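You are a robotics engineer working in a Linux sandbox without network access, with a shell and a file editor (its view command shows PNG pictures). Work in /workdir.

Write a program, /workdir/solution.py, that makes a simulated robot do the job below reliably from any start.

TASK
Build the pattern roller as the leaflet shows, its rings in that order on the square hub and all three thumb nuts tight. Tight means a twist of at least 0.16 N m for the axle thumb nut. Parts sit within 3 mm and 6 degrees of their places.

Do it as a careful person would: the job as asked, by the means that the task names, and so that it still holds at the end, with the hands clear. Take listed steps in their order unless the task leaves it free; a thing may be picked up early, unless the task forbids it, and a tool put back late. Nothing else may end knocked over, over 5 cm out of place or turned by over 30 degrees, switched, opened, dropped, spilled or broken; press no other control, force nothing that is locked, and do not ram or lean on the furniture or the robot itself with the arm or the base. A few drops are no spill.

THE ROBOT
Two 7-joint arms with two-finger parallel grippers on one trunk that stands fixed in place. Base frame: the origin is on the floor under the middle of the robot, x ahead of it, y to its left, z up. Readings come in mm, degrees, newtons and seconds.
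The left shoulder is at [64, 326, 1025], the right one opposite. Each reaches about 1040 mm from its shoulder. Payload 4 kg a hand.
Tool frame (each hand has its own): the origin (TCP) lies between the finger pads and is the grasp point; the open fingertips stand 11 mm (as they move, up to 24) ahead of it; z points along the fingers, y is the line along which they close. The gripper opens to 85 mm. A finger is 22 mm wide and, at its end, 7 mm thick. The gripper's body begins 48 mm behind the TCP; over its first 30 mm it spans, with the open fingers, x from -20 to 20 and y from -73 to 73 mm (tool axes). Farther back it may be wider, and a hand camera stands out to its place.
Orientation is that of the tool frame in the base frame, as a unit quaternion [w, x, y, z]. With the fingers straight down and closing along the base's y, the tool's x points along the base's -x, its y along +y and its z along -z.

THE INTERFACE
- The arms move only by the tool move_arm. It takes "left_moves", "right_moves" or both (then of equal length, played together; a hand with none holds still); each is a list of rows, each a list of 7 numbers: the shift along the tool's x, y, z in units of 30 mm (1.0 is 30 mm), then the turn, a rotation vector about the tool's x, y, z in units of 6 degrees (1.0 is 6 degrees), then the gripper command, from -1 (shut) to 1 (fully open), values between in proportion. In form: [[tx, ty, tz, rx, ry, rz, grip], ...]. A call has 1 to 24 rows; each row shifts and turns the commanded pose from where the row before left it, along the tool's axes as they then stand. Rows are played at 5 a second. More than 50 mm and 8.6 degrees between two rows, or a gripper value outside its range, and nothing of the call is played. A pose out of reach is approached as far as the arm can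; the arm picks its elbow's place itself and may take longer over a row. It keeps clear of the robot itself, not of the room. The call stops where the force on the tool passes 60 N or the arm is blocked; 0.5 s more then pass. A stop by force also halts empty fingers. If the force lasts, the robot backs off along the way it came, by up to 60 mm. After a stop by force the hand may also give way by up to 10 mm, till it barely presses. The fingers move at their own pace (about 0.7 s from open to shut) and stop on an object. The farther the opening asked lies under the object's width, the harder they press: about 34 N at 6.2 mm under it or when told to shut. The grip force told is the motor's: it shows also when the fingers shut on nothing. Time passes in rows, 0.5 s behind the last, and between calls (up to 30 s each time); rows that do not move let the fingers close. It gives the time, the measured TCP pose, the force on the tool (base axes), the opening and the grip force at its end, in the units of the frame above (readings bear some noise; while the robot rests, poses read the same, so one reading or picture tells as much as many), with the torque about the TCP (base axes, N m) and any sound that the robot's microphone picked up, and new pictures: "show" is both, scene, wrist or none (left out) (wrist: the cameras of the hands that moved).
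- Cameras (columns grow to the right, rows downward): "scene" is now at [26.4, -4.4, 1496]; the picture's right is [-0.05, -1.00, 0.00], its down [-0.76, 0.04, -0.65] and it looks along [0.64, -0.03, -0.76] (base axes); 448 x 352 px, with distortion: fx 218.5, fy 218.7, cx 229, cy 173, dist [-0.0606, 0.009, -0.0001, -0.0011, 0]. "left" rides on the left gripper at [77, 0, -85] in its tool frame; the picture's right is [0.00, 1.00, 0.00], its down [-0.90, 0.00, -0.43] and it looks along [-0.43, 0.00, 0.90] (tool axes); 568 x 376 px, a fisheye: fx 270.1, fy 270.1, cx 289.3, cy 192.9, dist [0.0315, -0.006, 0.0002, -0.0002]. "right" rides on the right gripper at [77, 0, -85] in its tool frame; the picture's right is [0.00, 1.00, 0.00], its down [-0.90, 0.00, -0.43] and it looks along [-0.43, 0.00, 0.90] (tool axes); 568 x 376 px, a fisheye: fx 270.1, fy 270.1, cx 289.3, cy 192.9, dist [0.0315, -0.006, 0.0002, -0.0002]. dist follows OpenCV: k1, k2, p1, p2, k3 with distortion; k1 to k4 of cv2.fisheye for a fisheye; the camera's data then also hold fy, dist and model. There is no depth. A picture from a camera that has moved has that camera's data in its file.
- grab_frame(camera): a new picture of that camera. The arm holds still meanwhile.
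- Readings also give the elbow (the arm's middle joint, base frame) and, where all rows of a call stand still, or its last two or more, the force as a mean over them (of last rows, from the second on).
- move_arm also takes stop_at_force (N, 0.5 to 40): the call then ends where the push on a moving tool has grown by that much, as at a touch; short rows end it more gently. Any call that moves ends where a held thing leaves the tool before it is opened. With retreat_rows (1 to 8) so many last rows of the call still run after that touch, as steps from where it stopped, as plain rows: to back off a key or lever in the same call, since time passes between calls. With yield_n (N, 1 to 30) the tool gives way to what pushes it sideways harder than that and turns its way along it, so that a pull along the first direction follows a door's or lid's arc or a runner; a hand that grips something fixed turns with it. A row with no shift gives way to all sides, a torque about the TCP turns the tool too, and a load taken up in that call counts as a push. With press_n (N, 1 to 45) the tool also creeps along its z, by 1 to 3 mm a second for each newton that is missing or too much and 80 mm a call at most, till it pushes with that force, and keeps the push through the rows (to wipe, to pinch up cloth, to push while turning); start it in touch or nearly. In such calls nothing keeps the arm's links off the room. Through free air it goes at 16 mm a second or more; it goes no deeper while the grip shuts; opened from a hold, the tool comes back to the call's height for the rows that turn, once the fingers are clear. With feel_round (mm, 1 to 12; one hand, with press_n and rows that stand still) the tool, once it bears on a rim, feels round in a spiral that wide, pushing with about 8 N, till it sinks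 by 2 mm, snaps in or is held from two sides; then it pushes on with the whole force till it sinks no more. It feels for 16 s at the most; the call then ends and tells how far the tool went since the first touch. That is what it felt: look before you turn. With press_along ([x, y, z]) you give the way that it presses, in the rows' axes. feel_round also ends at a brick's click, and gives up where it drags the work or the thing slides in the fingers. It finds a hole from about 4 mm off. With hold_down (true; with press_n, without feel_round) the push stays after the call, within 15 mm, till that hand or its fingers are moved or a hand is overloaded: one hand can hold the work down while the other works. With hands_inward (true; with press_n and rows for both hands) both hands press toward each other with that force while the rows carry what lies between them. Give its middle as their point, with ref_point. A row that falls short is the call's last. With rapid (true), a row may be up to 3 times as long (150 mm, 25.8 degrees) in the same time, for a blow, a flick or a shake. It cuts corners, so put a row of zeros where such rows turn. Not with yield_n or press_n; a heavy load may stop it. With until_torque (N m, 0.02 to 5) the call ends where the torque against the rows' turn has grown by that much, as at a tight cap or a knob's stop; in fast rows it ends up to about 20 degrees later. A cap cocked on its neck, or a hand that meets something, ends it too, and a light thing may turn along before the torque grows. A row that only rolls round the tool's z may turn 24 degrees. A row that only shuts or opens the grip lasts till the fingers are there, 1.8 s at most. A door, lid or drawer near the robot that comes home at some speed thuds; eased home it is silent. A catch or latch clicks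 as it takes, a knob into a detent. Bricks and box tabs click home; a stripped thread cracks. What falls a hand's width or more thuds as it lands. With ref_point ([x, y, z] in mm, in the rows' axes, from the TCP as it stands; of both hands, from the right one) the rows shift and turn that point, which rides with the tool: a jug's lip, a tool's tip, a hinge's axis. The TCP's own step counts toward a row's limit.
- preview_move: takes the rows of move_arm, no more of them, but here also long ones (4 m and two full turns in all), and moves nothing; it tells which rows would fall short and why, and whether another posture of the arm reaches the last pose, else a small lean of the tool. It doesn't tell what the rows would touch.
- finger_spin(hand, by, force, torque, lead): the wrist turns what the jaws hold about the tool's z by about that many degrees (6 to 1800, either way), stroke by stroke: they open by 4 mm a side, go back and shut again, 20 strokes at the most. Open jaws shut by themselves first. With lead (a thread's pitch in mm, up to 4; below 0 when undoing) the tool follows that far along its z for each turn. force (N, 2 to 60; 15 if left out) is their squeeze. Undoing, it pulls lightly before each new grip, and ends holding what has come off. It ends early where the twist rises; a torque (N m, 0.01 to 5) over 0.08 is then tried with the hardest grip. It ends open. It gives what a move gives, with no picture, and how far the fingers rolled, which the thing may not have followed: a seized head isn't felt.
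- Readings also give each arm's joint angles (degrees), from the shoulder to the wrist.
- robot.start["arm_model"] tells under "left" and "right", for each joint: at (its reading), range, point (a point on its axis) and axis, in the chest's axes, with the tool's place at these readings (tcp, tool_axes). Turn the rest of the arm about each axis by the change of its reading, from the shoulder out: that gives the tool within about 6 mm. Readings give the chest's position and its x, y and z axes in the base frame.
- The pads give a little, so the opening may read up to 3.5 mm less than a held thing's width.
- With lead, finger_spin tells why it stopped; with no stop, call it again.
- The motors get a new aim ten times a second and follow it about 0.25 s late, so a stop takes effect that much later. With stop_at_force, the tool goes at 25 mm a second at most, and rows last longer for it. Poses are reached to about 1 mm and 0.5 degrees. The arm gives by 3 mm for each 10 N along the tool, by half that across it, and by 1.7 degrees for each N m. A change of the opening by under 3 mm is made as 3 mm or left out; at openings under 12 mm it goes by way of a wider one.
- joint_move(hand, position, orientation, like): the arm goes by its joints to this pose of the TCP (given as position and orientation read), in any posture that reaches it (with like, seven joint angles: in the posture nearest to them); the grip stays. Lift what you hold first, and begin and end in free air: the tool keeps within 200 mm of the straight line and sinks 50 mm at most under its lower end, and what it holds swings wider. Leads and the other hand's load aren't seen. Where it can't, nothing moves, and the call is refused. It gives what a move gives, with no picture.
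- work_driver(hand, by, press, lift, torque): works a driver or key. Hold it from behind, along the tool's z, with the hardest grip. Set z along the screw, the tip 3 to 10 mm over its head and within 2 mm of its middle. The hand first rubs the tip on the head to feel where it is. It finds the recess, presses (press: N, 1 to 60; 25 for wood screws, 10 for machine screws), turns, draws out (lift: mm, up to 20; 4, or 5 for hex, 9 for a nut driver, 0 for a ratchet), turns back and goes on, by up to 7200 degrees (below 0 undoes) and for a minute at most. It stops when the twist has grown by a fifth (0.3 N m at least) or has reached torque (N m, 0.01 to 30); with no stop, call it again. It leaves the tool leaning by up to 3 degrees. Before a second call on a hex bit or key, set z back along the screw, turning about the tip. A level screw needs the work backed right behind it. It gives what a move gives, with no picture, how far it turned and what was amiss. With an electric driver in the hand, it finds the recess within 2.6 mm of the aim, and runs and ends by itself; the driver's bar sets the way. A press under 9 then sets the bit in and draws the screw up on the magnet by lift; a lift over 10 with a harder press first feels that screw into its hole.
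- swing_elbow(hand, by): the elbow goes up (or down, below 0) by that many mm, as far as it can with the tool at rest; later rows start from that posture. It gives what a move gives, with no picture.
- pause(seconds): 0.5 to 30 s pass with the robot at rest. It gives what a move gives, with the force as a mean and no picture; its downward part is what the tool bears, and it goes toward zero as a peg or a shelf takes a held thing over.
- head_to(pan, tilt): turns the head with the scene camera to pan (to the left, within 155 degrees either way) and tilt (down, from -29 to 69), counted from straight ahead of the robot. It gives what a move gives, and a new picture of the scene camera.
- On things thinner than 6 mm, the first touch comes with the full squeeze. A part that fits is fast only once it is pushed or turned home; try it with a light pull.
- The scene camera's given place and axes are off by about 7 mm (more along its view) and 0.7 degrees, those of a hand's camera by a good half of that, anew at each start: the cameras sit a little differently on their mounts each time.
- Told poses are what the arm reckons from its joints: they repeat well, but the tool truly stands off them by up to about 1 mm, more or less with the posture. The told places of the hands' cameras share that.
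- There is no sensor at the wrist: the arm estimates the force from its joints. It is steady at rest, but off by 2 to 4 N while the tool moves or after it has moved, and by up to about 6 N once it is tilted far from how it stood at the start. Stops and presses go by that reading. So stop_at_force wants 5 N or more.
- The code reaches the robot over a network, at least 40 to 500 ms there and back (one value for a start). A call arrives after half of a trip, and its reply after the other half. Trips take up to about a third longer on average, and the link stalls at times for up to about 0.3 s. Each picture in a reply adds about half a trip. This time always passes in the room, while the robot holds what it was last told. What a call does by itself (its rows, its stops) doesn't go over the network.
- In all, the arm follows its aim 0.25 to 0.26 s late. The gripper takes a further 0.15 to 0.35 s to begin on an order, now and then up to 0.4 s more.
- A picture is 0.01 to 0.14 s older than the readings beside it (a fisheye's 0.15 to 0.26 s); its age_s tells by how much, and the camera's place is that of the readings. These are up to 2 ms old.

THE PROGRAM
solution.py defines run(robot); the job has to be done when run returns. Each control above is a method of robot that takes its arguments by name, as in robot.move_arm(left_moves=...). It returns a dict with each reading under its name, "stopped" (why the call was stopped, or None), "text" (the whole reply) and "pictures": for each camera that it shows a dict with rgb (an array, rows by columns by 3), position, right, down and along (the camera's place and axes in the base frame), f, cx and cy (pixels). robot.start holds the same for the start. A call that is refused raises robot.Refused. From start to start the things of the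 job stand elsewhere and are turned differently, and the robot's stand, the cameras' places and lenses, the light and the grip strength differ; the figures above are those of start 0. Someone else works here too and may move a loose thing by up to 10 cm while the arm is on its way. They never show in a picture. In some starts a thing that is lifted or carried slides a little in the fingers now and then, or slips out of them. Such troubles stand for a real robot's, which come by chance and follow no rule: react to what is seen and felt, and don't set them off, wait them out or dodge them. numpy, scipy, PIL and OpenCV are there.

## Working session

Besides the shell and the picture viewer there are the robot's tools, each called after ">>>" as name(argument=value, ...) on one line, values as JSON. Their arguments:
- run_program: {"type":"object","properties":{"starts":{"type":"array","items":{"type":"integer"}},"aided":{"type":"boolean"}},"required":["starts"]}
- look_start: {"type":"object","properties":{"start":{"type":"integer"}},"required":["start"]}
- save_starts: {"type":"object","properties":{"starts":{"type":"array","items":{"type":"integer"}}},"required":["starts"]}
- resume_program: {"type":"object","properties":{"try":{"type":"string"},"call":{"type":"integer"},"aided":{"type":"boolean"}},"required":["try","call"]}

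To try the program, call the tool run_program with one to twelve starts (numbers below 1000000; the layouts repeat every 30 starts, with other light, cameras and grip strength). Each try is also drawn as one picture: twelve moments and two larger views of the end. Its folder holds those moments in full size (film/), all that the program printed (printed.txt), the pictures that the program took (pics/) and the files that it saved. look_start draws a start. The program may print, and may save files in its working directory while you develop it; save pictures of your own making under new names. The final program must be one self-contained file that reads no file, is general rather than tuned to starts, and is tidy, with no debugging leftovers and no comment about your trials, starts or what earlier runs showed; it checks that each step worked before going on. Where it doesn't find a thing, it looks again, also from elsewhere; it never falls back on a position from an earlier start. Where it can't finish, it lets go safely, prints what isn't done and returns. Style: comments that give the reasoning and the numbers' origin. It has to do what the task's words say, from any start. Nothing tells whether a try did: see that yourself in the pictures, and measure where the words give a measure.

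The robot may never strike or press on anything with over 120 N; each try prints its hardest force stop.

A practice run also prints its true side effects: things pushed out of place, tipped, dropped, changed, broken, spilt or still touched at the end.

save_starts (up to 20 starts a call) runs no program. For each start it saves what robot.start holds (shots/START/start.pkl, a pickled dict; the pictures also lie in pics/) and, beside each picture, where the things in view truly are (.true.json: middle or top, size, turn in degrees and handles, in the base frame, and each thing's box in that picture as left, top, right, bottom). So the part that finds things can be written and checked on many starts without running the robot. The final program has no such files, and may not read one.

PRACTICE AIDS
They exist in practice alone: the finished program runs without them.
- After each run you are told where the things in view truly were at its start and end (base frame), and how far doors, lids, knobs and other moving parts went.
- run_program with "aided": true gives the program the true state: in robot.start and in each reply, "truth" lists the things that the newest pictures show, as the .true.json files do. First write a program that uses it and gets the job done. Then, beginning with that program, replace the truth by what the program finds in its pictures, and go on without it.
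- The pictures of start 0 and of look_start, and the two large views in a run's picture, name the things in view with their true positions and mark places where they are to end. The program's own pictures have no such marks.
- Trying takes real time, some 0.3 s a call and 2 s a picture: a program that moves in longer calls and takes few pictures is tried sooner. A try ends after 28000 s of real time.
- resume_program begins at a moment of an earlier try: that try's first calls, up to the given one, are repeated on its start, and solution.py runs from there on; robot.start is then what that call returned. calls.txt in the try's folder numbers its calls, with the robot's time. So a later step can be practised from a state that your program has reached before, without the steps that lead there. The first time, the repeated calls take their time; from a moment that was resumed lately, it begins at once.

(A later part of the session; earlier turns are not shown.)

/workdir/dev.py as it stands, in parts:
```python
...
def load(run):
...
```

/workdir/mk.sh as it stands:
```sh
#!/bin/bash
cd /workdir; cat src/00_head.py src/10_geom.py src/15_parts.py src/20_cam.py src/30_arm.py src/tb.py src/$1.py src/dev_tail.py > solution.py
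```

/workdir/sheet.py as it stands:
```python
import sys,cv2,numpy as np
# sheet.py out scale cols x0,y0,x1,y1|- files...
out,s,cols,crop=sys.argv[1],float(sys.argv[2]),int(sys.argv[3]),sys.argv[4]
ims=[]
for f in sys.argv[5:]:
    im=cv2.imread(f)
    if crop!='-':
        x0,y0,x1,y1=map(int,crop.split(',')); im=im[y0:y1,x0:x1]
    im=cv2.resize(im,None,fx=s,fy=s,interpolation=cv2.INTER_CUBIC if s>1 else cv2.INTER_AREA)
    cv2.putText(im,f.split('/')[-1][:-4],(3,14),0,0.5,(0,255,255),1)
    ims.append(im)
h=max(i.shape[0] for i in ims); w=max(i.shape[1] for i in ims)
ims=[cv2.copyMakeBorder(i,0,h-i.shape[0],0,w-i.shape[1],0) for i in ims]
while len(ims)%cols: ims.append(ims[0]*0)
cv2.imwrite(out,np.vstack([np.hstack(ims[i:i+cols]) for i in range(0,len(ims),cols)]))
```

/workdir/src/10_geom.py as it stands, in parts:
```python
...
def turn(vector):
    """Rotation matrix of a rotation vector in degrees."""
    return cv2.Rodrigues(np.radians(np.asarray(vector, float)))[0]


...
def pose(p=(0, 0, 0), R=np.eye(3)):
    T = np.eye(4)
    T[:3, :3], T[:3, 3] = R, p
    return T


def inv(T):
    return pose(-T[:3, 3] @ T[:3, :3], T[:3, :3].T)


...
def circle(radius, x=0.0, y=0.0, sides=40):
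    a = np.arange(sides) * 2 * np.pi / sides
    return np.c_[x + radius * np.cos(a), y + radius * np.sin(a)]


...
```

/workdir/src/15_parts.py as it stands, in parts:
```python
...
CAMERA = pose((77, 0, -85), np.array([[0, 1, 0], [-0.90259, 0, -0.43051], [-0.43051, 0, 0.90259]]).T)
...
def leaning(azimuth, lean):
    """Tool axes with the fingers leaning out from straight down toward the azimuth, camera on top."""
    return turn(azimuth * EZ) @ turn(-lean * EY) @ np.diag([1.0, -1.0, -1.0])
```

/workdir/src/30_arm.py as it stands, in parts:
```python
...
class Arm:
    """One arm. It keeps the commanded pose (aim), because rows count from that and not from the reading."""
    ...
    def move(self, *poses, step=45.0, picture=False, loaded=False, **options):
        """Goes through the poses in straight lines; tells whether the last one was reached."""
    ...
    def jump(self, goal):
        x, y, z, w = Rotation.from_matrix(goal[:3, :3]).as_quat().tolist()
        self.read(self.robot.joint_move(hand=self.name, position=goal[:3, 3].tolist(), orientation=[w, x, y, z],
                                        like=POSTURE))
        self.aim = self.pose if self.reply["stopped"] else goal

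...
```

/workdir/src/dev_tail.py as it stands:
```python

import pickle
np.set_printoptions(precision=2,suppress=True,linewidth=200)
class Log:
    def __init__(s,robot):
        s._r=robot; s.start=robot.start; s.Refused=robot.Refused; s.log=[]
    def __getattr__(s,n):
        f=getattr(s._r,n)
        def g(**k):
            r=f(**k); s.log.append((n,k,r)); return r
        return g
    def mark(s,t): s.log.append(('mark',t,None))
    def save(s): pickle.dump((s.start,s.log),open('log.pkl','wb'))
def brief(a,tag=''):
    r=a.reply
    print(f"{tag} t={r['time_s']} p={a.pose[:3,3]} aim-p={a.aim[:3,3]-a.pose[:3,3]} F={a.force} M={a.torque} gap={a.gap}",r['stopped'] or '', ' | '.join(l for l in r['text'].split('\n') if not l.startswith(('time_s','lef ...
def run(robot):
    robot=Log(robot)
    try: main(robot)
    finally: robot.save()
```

```bash
cd /workdir && cat > drift.py <<'E'
import sys; from lib import *
start,log=pickle.load(open(f'runs/{sys.argv[1]}/log.pkl','rb')); h=sys.argv[2]
def P(r): return pose(r[h+'_position'],q2R(r[h+'_orientation']))
cmd=P(start); prev=cmd
for n,k,r in log:
    if n=='joint_move' and k['hand']==h: cmd=P(r)
    if n!='move_arm' or h+'_moves' not in k: continue
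    c0=cmd
    for row in k[h+'_moves']: cmd=cmd@pose(np.array(row[:3])*30,turn(np.array(row[3:6])*6))
    rel=inv(c0)@cmd
    print(r['time_s'],len(k[h+'_moves']),'step',cmd[:3,3]-c0[:3,3],'cum-read',cmd[:3,3]-P(r)[:3,3],'rebased-read',(prev@rel)[:3,3]-P(r)[:3,3],'F',r[h+'_ft_force'],r['stopped'] or '')
    prev=P(r)
E
python drift.py 009_start0 left; python sheet.py v/s.png 1 3 - runs/009_start0/pics/0{0,1,2,3,4,5,6,7}*_left.png; ls runs/009_start0/pics
```

```text
76.4 15 step [-60.47 408.54 -49.06] cum-read [ 0.73 -0.66 -0.16] rebased-read [ 0.73 -0.66 -0.16] F [0.5, 1.6, 1.7] 
78.7 5 step [ 49.24 -19.41 -74.57] cum-read [ 0.67  0.33 -0.04] rebased-read [-0.28  0.71  0.05] F [-1.2, 0.4, -0.3] 
80.5 1 step [0. 0. 0.] cum-read [ 0.67 -0.37 -0.34] rebased-read [ 0.  -0.7 -0.3] F [-1.1, 0.1, 2.4] 
81.5 2 step [ 0.  0. 20.] cum-read [ 1.37 -0.47  0.36] rebased-read [ 0.7  -0.05  0.7 ] F [-2.4, 1.4, -3.3] 
83.2 5 step [  0.     0.   133.94] cum-read [1.27 0.03 0.4 ] rebased-read [0.21 0.78 0.04] F [-1.2, 0.4, -1.1] 
86.7 12 step [ -21.85 -354.66  -21.81] cum-read [ 0.53 -0.22  0.09] rebased-read [-1.46 -0.23 -0.08] F [-1.8, 1.7, -0.5] 
88.8 2 step [ 36.61 -34.96  -4.89] cum-read [0.74 0.01 0.7 ] rebased-read [0.16 0.19 0.53] F [-2.2, 2.7, -1.2] 
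90.1 3 step [  0.  -0. -26.] cum-read [ 0.74 -0.19 -0.1 ] rebased-read [-0.01 -0.28 -0.8 ] F [-3.1, 1.6, -1.2] 
92.0 6 step [-1.86 -1.67 -7.5 ] cum-read [ 0.48 -0.46 -3.4 ] rebased-read [-0.26 -0.29 -3.29] F [-4.6, 3.5, 5.7] 
93.1 2 step [-0.   0.  11.5] cum-read [ 0.48 -0.36  0.6 ] rebased-read [-0.04  0.11  4.  ] F [-3.2, 1.2, -4.7] 
95.0 6 step [  3.72   3.34 -11.5 ] cum-read [ 1.8   0.18 -0.3 ] rebased-read [ 1.32  0.5  -0.91] F [-4.0, 0.2, 0.5] 
96.0 2 step [-0.   0.  11.5] cum-read [ 0.8  -1.02  1.4 ] rebased-read [-0.97 -1.16  1.7 ] F [-2.8, 0.8, -3.2] 
97.9 6 step [ -2.97  -2.67 -11.5 ] cum-read [ 0.42 -0.29 -3.8 ] rebased-read [-0.38  0.69 -5.19] F [-4.4, 1.0, 4.6] 
98.9 2 step [-0.   0.  11.5] cum-read [ 0.82 -0.39  0.9 ] rebased-read [ 0.36 -0.07  4.7 ] F [-3.0, 0.7, -3.1] 
100.6 5 step [  2.23   2.01 -11.5 ] cum-read [ 1.55 -1.19  1.2 ] rebased-read [ 0.73 -0.83  0.29] F [-2.3, 0.1, -2.2] 
101.6 2 step [-0.   0.  11.5] cum-read [ 0.45 -1.09  0.6 ] rebased-read [-1.08  0.12 -0.6 ] F [-2.6, 1.8, -3.3] 
103.3 5 step [ -0.11  -2.12 -11.5 ] cum-read [ 0.84 -1.4  -0.  ] rebased-read [ 0.39 -0.34 -0.6 ] F [-2.4, 2.0, 1.4] 
104.3 2 step [-0.   0.  11.5] cum-read [ 0.44 -1.1   0.9 ] rebased-read [-0.39  0.34  0.9 ] F [-2.7, 1.0, -3.5] 
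106.0 5 step [ -2.01   2.23 -11.5 ] cum-read [ 0.93 -0.87 -0.3 ] rebased-read [ 0.49  0.2  -1.21] F [-2.1, 2.0, 0.2] 
107.0 2 step [-0.   0.  11.5] cum-read [ 0.93 -1.07  1.6 ] rebased-read [-0.01 -0.15  1.9 ] F [-3.1, 1.8, -3.4] 
108.8 5 step [  0.37  -1.43 -11.5 ] cum-read [ 1.41 -1.3   1.3 ] rebased-read [ 0.47 -0.27 -0.3 ] F [-2.3, 1.5, -0.8] 
109.8 2 step [-0.   0.  11.5] cum-read [ 1.51 -1.3   1.3 ] rebased-read [ 0.1  -0.06  0.  ] F [-2.5, 1.4, -4.0] 
111.7 6 step [  1.29   0.54 -11.5 ] cum-read [ 0.9  -1.36 -2.2 ] rebased-read [-0.59 -0.01 -3.5 ] F [-3.1, 3.0, 5.1] 
112.8 2 step [-0.   0.  11.5] cum-read [ 1.1  -1.36  1.3 ] rebased-read [0.18 0.04 3.5 ] F [-2.3, 1.0, -2.8] 
114.4 5 step [ -1.26  -0.76 -11.5 ] cum-read [ 1.14 -2.02  1.8 ] rebased-read [ 0.04 -0.69  0.5 ] F [-2.1, 1.1, -1.8] 
115.5 2 step [-0.   0.  11.5] cum-read [ 1.14 -2.42  1.1 ] rebased-read [ 0.02 -0.38 -0.7 ] F [-2.3, 1.4, -2.8] 
117.1 5 step [  1.19   1.07 -11.5 ] cum-read [ 1.93 -1.45  2.  ] rebased-read [0.77 0.95 0.9 ] F [-1.8, 0.9, -1.5] 
118.3 2 step [-0.   0.  11.5] cum-read [ 1.33 -2.45  1.4 ] rebased-read [-0.58 -0.98 -0.6 ] F [-0.7, 0.6, -3.2] 
120.0 5 step [ -0.06  -1.13 -11.5 ] cum-read [ 1.87 -1.98  1.8 ] rebased-read [0.52 0.45 0.4 ] F [-1.5, 1.9, -3.0] 
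121.2 2 step [-0.   0.  11.5] cum-read [ 1.17 -2.28  1.6 ] rebased-read [-0.68 -0.28 -0.2 ] F [-2.4, 1.8, -3.3] 
122.8 5 step [ -1.07   1.19 -11.5 ] cum-read [ 1.4  -1.79  2.4 ] rebased-read [0.2  0.46 0.8 ] F [-2.6, 1.3, -1.3] 
124.0 2 step [-0.   0.  11.5] cum-read [ 1.4  -2.19  2.  ] rebased-read [ 0.02 -0.34 -0.4 ] F [-2.6, 2.0, -2.7] 
125.7 5 step [  0.22  -0.74 -11.5 ] cum-read [ 2.02 -2.04  1.9 ] rebased-read [ 0.59  0.13 -0.1 ] F [-2.5, 2.4, -2.9] 
126.7 2 step [-0.   0.  11.5] cum-read [ 1.92 -2.14  1.7 ] rebased-read [-0.07 -0.06 -0.2 ] F [-3.1, 1.8, -3.2] 
128.3 5 step [  0.65   0.27 -11.5 ] cum-read [ 2.27 -2.17  2.3 ] rebased-read [ 0.31 -0.07  0.6 ] F [-2.9, 0.7, -1.6] 
129.4 2 step [-0.   0.  11.5] cum-read [ 0.67 -3.17  1.6 ] rebased-read [-1.62 -0.96 -0.7 ] F [-4.2, -0.3, -2.8] 
131.1 5 step [ -0.33  -0.12 -11.5 ] cum-read [ 1.94 -2.39  2.5 ] rebased-read [1.29 0.73 0.9 ] F [-4.1, 0.9, -1.2] 
132.2 2 step [-0.   0.  11.5] cum-read [ 0.94 -2.39  1.5 ] rebased-read [-1.01 -0.04 -1.  ] F [-3.0, 1.2, -2.8] 
133.5 3 step [ 0. -0. -4.] cum-read [ 1.64 -2.49  2.1 ] rebased-read [ 0.71 -0.08  0.6 ] F [-1.8, 1.4, -1.6] 
134.6 2 step [ 0.82 -4.57 -0.88] cum-read [ 1.66 -2.66  2.22] rebased-read [ 0.02 -0.17  0.1 ] F [-2.6, 1.8, -2.1] 
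151.9 3 step [0. 0. 0.] cum-read [ 0.96 -1.46  3.42] rebased-read [-0.7  1.2  1.2] F [-5.6, 1.4, 6.2] 
043_left.json
043_left.png
044_left.json
044_left.png
050_left.json
050_left.png
051_left.json
051_left.png
054_left.json
054_left.png
092_left.json
092_left.png
094_left.json
094_left.png[ WARN:0@0.011] global loadsave.cpp:275 findDecoder imread_('runs/009_start0/pics/00*_left.png'): can't open/read file: check file path/integrity
Traceback (most recent call last):
  File "/workdir/sheet.py", line 9, in <module>
    im=cv2.resize(im,None,fx=s,fy=s,interpolation=cv2.INTER_CUBIC if s>1 else cv2.INTER_AREA)
cv2.error: OpenCV(4.12.0) /io/opencv/modules/imgproc/src/resize.cpp:4208: error: (-215:Assertion failed) !ssize.empty() in function 'resize'
```

View /workdir/v/s.png

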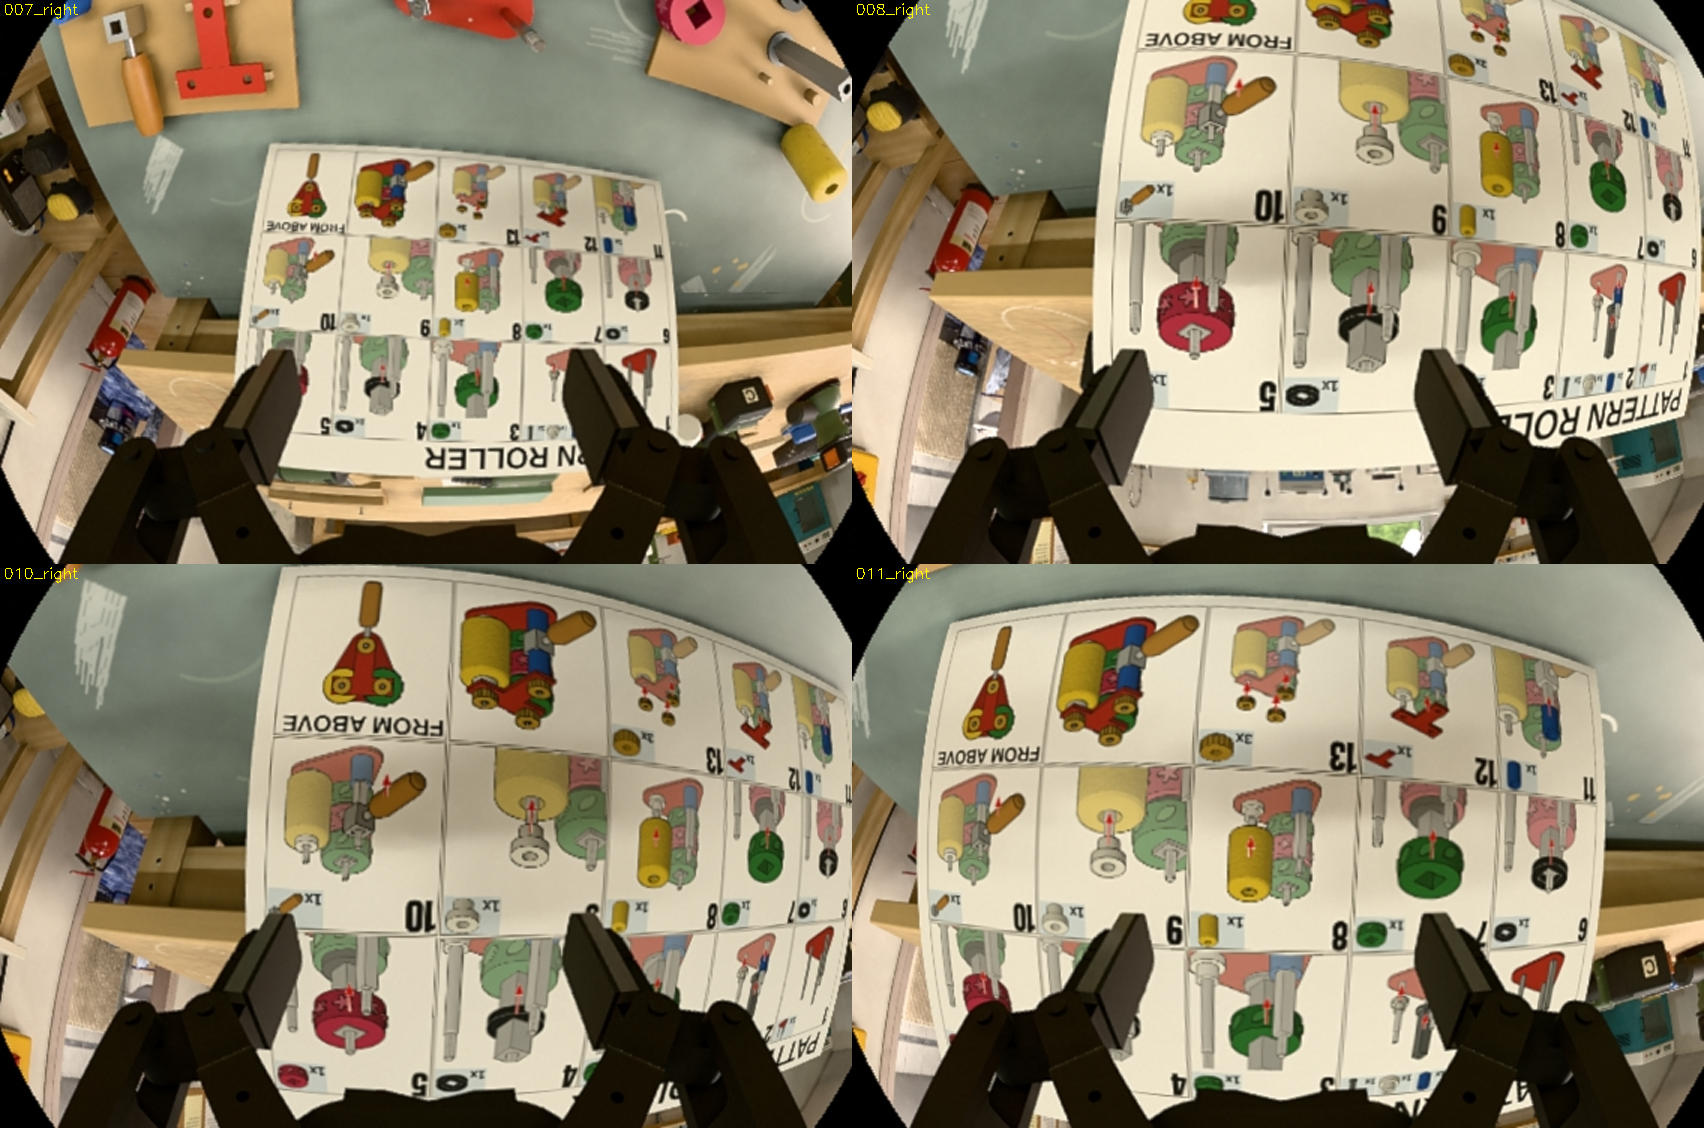

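```bash
cd /workdir && python sheet.py v/s.png 3.5 3 210,170,370,330 runs/009_start0/pics/0{43,50,51,54,92,94}_left.png; head -12 runs/009_start0/printed.txt
```

```text
  fit leaf [ 1.29 -0.58  0.84 -0.   -0.    0.32]
grip t=80.5 p=[559.6 372.6 776.4] aim-p=[ 0.67 -0.37 -0.34] F=[-1.1  0.1  2.4] M=[ 0.03 -0.26 -0.12] gap=54.5  
  fit leaf [-0.12 -0.68 -0.48 -0.03 -0.01  0.4 ]
  fit hub [-1.64 -0.88  0.11  0.   -0.   -0.16]
  fit leaf [-0.18  0.01  0.11 -0.08 -0.03 -0.6 ]
hover t=90.1 p=[574.3 -17.2 877.4] aim-p=[ 0.74 -0.19 -0.1 ] F=[-3.1  1.6 -1.2] M=[-0.23 -0.57  0.21] gap=54.5  
hover rel [  0.5   -0.58 104.11] [ 0.12 -0.14 -0.07] F [-3.1  1.6 -1.2] M [-0.23 -0.57  0.21] 
peck 2.5 0 0 rel [ 2.5  -0.58 99.91] [0.16 0.09 0.02] F [-4.6  3.5  5.7] M [-0.21 -0.47  0.16] 
peck -2.5 0 0 rel [-0.91 -1.05 96.81] [ 0.03 -0.24 -0.22] F [-4.   0.2  0.5] M [-0.22 -0.26  0.18] 
peck 1.5 0 0 rel [  1.61  -0.4  100.32] [ 0.22  0.04 -0.16] F [-4.4  1.   4.6] M [-0.1  -0.52  0.1 ] 
peck -1.5 0 0 rel [-1.06 -1.92 95.31] [ 0.   -0.14 -0.18] F [-2.3  0.1 -2.2] M [-0.04 -0.4   0.09] 
peck 0 1.5 0 rel [-0.24 -0.05 96.51] [ 0.12 -0.14 -0.07] F [-2.4  2.   1.4] M [-0.19 -0.28  0.25] 
```

View /workdir/v/s.png

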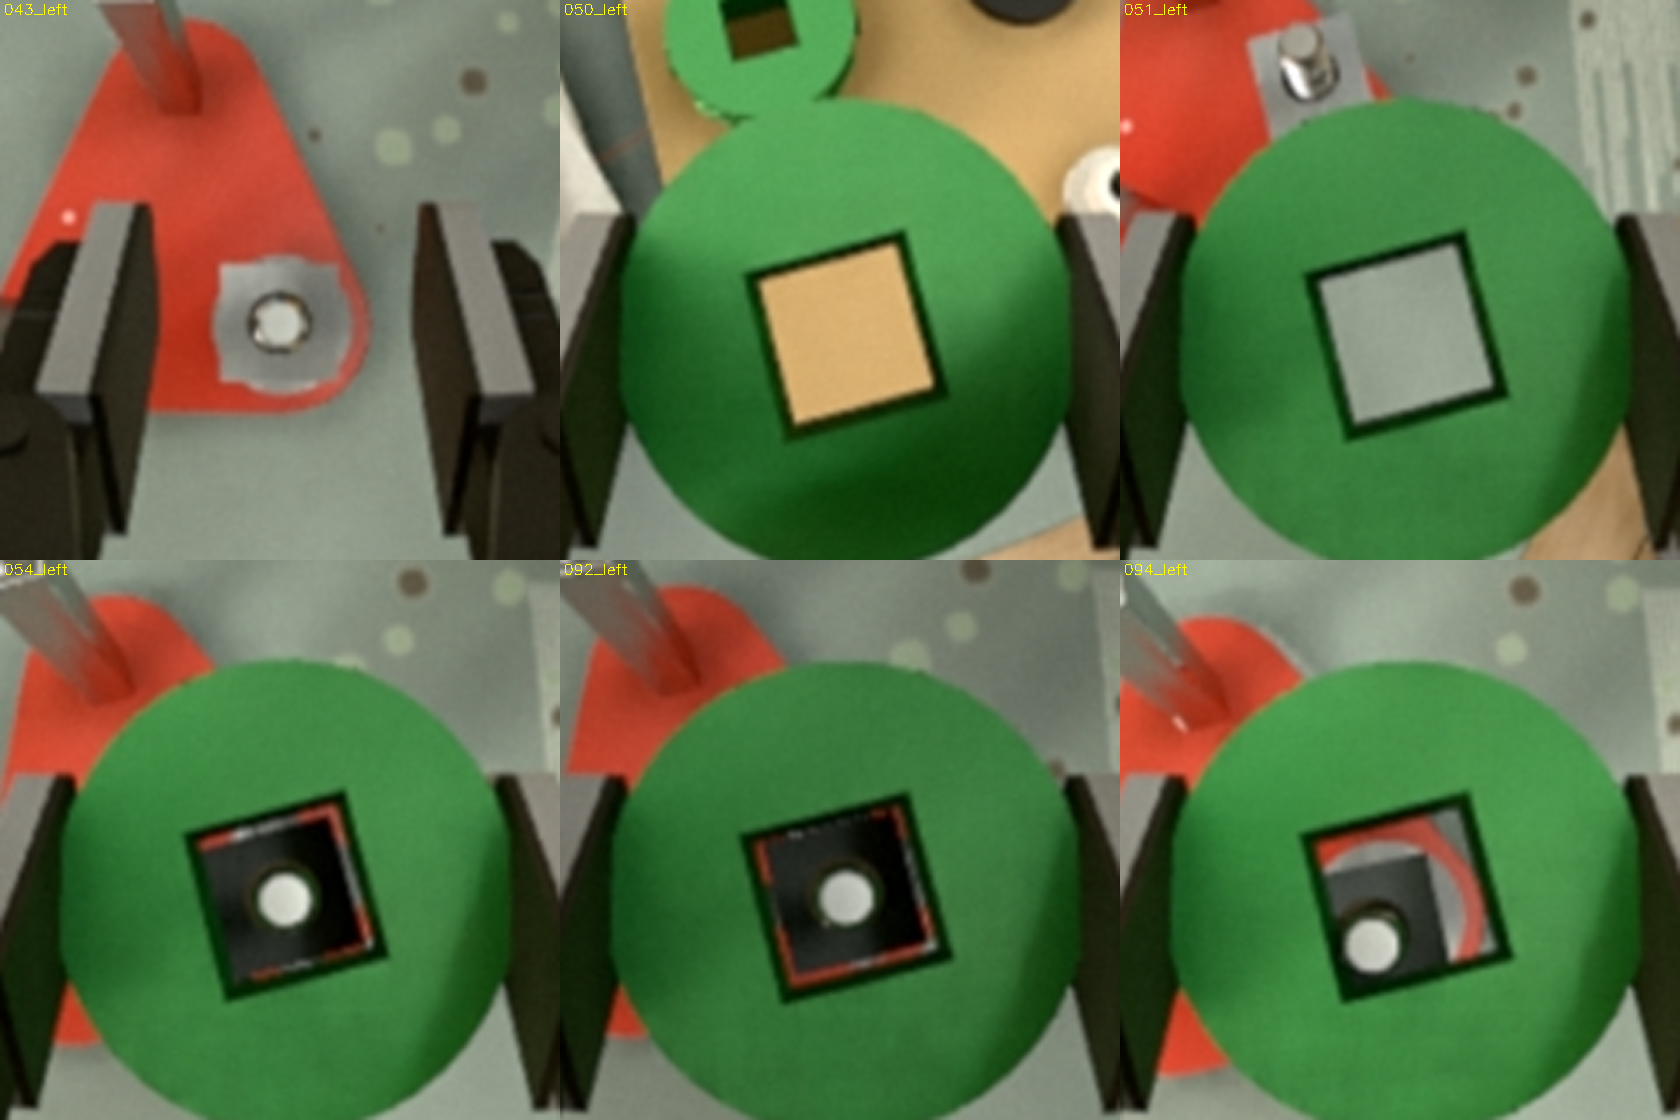

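```bash
cd /workdir && python - <<'E'
import json,glob,pickle,numpy as np
np.set_printoptions(precision=0,suppress=True,linewidth=200)
import matplotlib
E
python - <<'E'
import json,glob,pickle,numpy as np,cv2
np.set_printoptions(precision=0,suppress=True,linewidth=200)
ims=[]
col={'patt':(0,0,255),'squa':(128,128,128),'leaf':(0,160,0),'ring':(40,40,40),'flow':(120,0,255),'flan':(200,200,200),'foam':(0,200,230),'tie ':(255,80,0),'roll':(0,110,200),'top ':(0,0,180),'axle':(0,140,170)}
P=[]
for s in range(30):
    st=pickle.load(open(f'shots/{s}/start.pkl','rb')); P.append(st['left_position']+st['right_position']+list(st['chest position']))
    seen={}
    for f in sorted(glob.glob(f'shots/{s}/pics/*.true.json')):
        for t in json.load(open(f))['things']: seen[(t['name'],tuple(t['centre']))]=t
    im=np.full((200,400,3),255,np.uint8); px=lambda x,y:(int(200-y/3.2),int(195-(x-440)/3.2))
    cv2.line(im,px(485,640),px(485,-640),(0,0,0)); cv2.line(im,px(485,0),px(950,0),(200,200,200))
    for t in seen.values():
        c=t['centre']; n=t['name'][:4]; a=np.radians(t['yaw']+90); d=np.array([np.cos(a),np.sin(a)]); e=np.array([-d[1],d[0]])
        if n=='patt':
            T=c[:2]-32.5*d
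            for p in (T,T+65*d+29*e,T+65*d-29*e): cv2.circle(im,px(*p),7,col[n],1)
            cv2.circle(im,px(*T),3,col[n],-1)
        elif n=='roll': cv2.line(im,px(*(c[:2]-60*d)),px(*(c[:2]+60*d)),col[n],5); cv2.circle(im,px(*(c[:2]+55*d)),4,(0,0,0),-1)
        else: cv2.circle(im,px(*c[:2]),int(t['size'][0]/6.4),col[n],-1)
        if 3<t['tilt']<177: cv2.putText(im,str(t['tilt']),px(*c[:2]),0,.35,(255,0,255))
    cv2.putText(im,str(s),(2,12),0,.5,0); ims.append(im)
P=np.array(P); print(P.min(0),P.max(0))
ims+=[ims[0]*0]*2
cv2.imwrite('v/s.png',np.vstack([np.hstack(ims[i:i+4]) for i in range(0,32,4)]))
E
python -c "
import cv2;im=cv2.imread('/workdir/runs/009_start0/film.png');print(im.shape)"
```

```text
[ 404.   72. 1003.  413. -309. 1008.   -0.   -0. 1025.] [ 529.  352. 1103.  538.  -76. 1104.    0.    0. 1025.]
(1000, 1280, 3)Traceback (most recent call last):
  File "<stdin>", line 3, in <module>
ModuleNotFoundError: No module named 'matplotlib'
```

View /workdir/v/s.png

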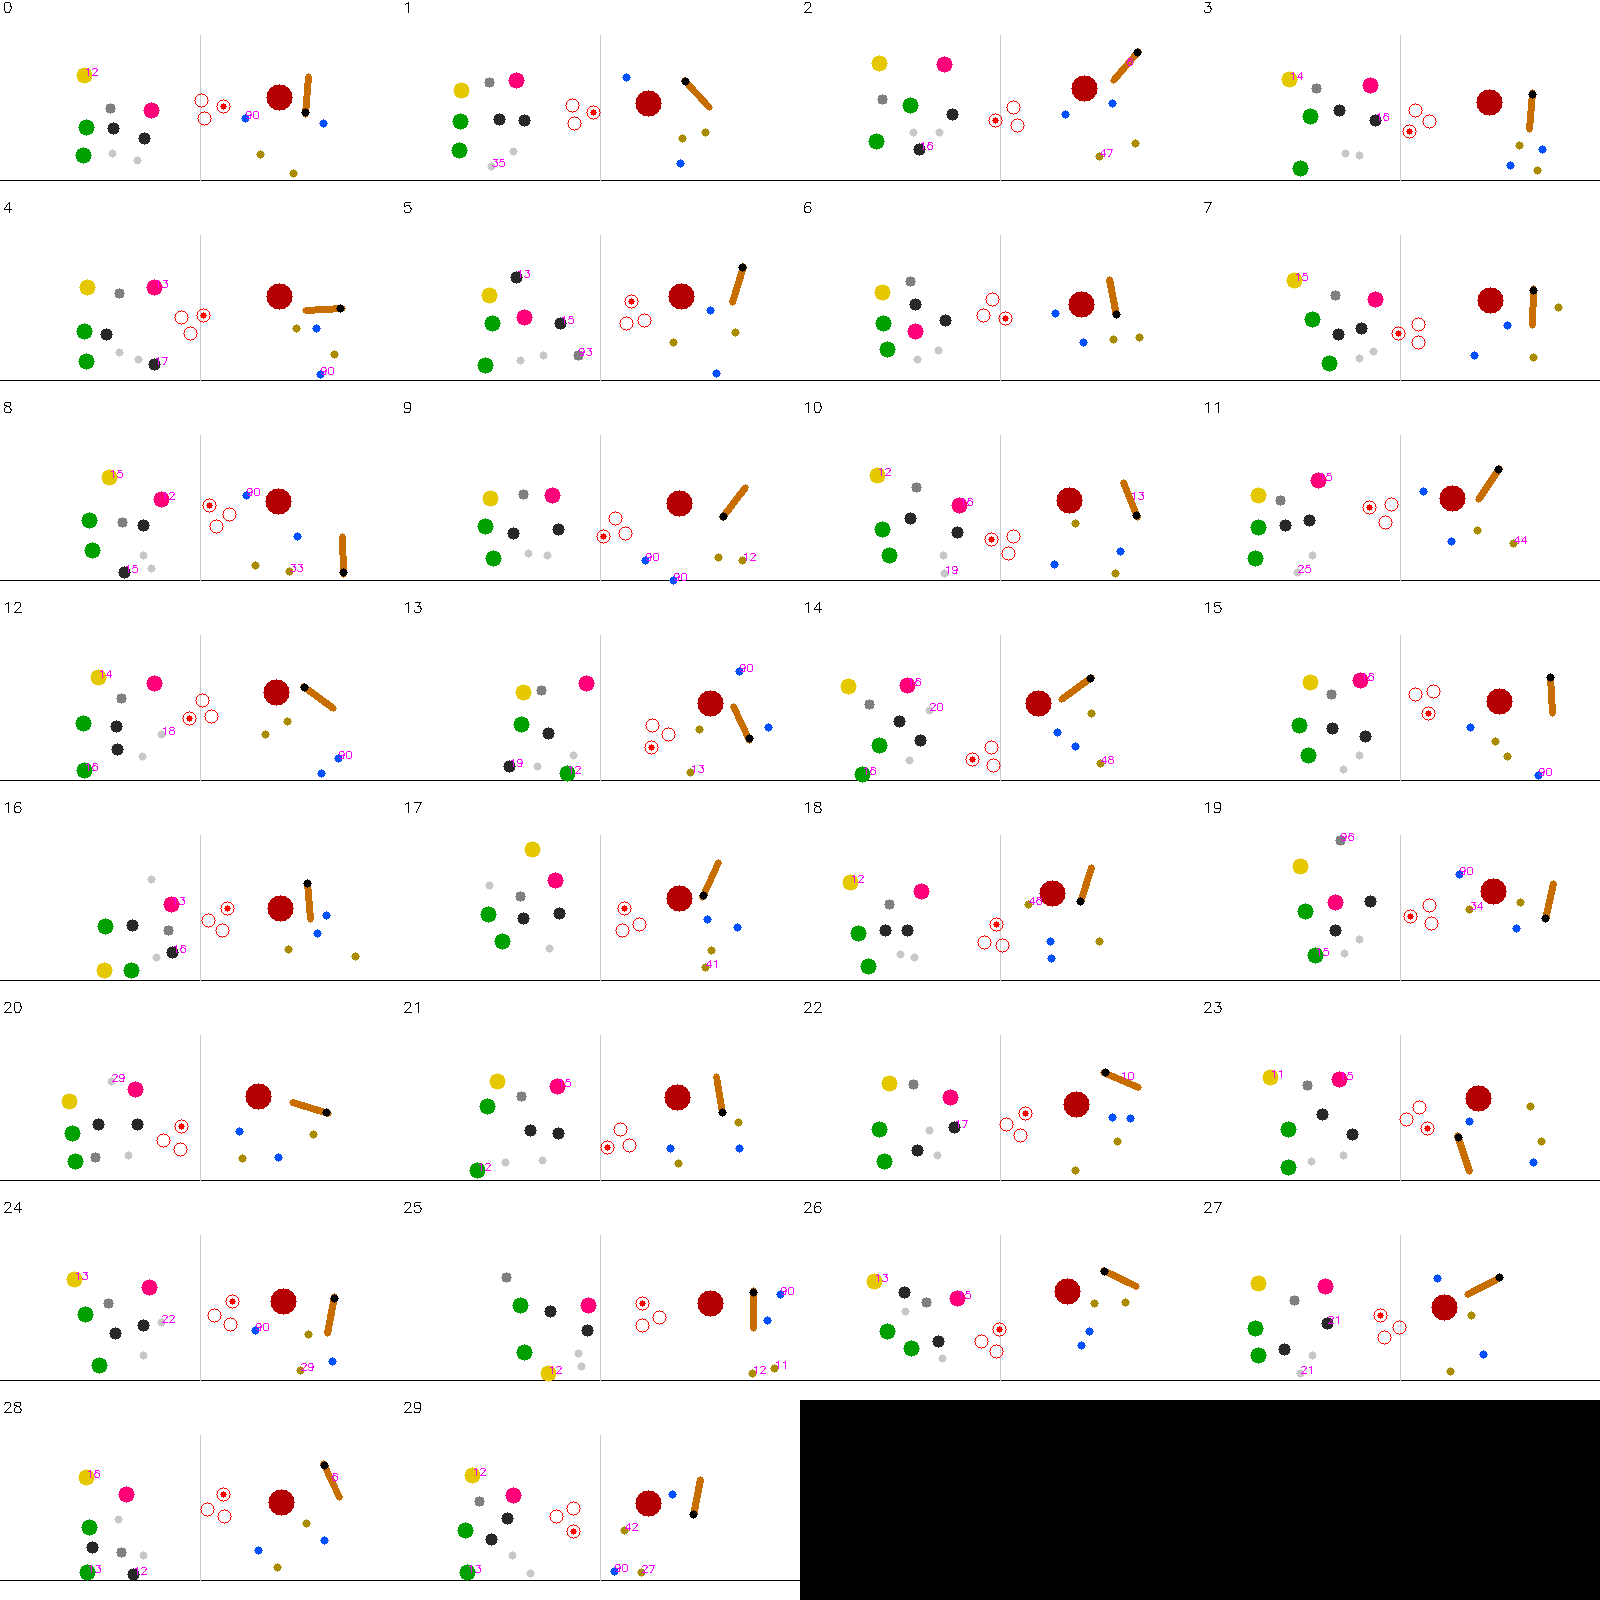

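View /workdir/runs/009_start0/film.png

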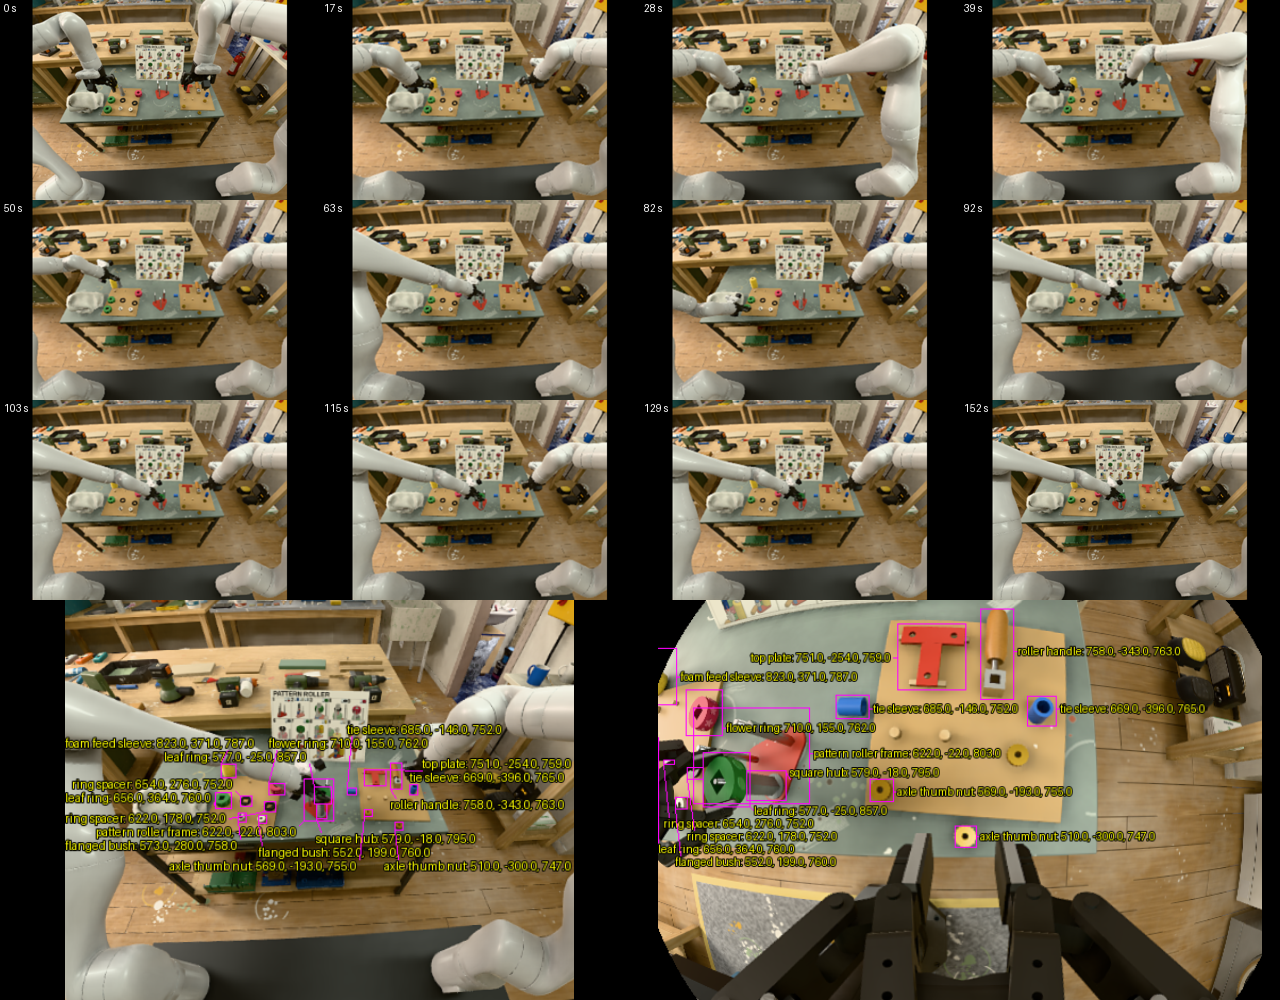

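```bash
cd /workdir && cat > src/t7.py <<'E'
SURVEY=[((600,470,1030),15,35),((740,400,1030),0,40),((760,200,1030),-20,35),((660,40,1030),-45,35),((520,120,1020),-10,50),((560,260,1020),-55,55),((570,330,1080),0,30)]
def camera_at(p,az,lean):
    return pose(p,leaning(az,lean)@CAMERA[:3,:3])@inv(CAMERA)
def main(robot):
    L=Arm(robot,'left'); R=Arm(robot,'right')
    for a in (L,R):
        p,az,lean=SURVEY[-1]; a.jump(camera_at(np.array(p)*[1,a.side,1],az,lean))
    for a in (L,R):
        for p,az,lean in SURVEY:
            ok=a.move(camera_at(np.array(p)*[1,a.side,1],az*a.side,lean),picture=True)
            if not ok: print(a.name,p,'short',a.joints)
    print(L.joints,R.joints)
E
./mk.sh t7
```

```text
(no output)
```

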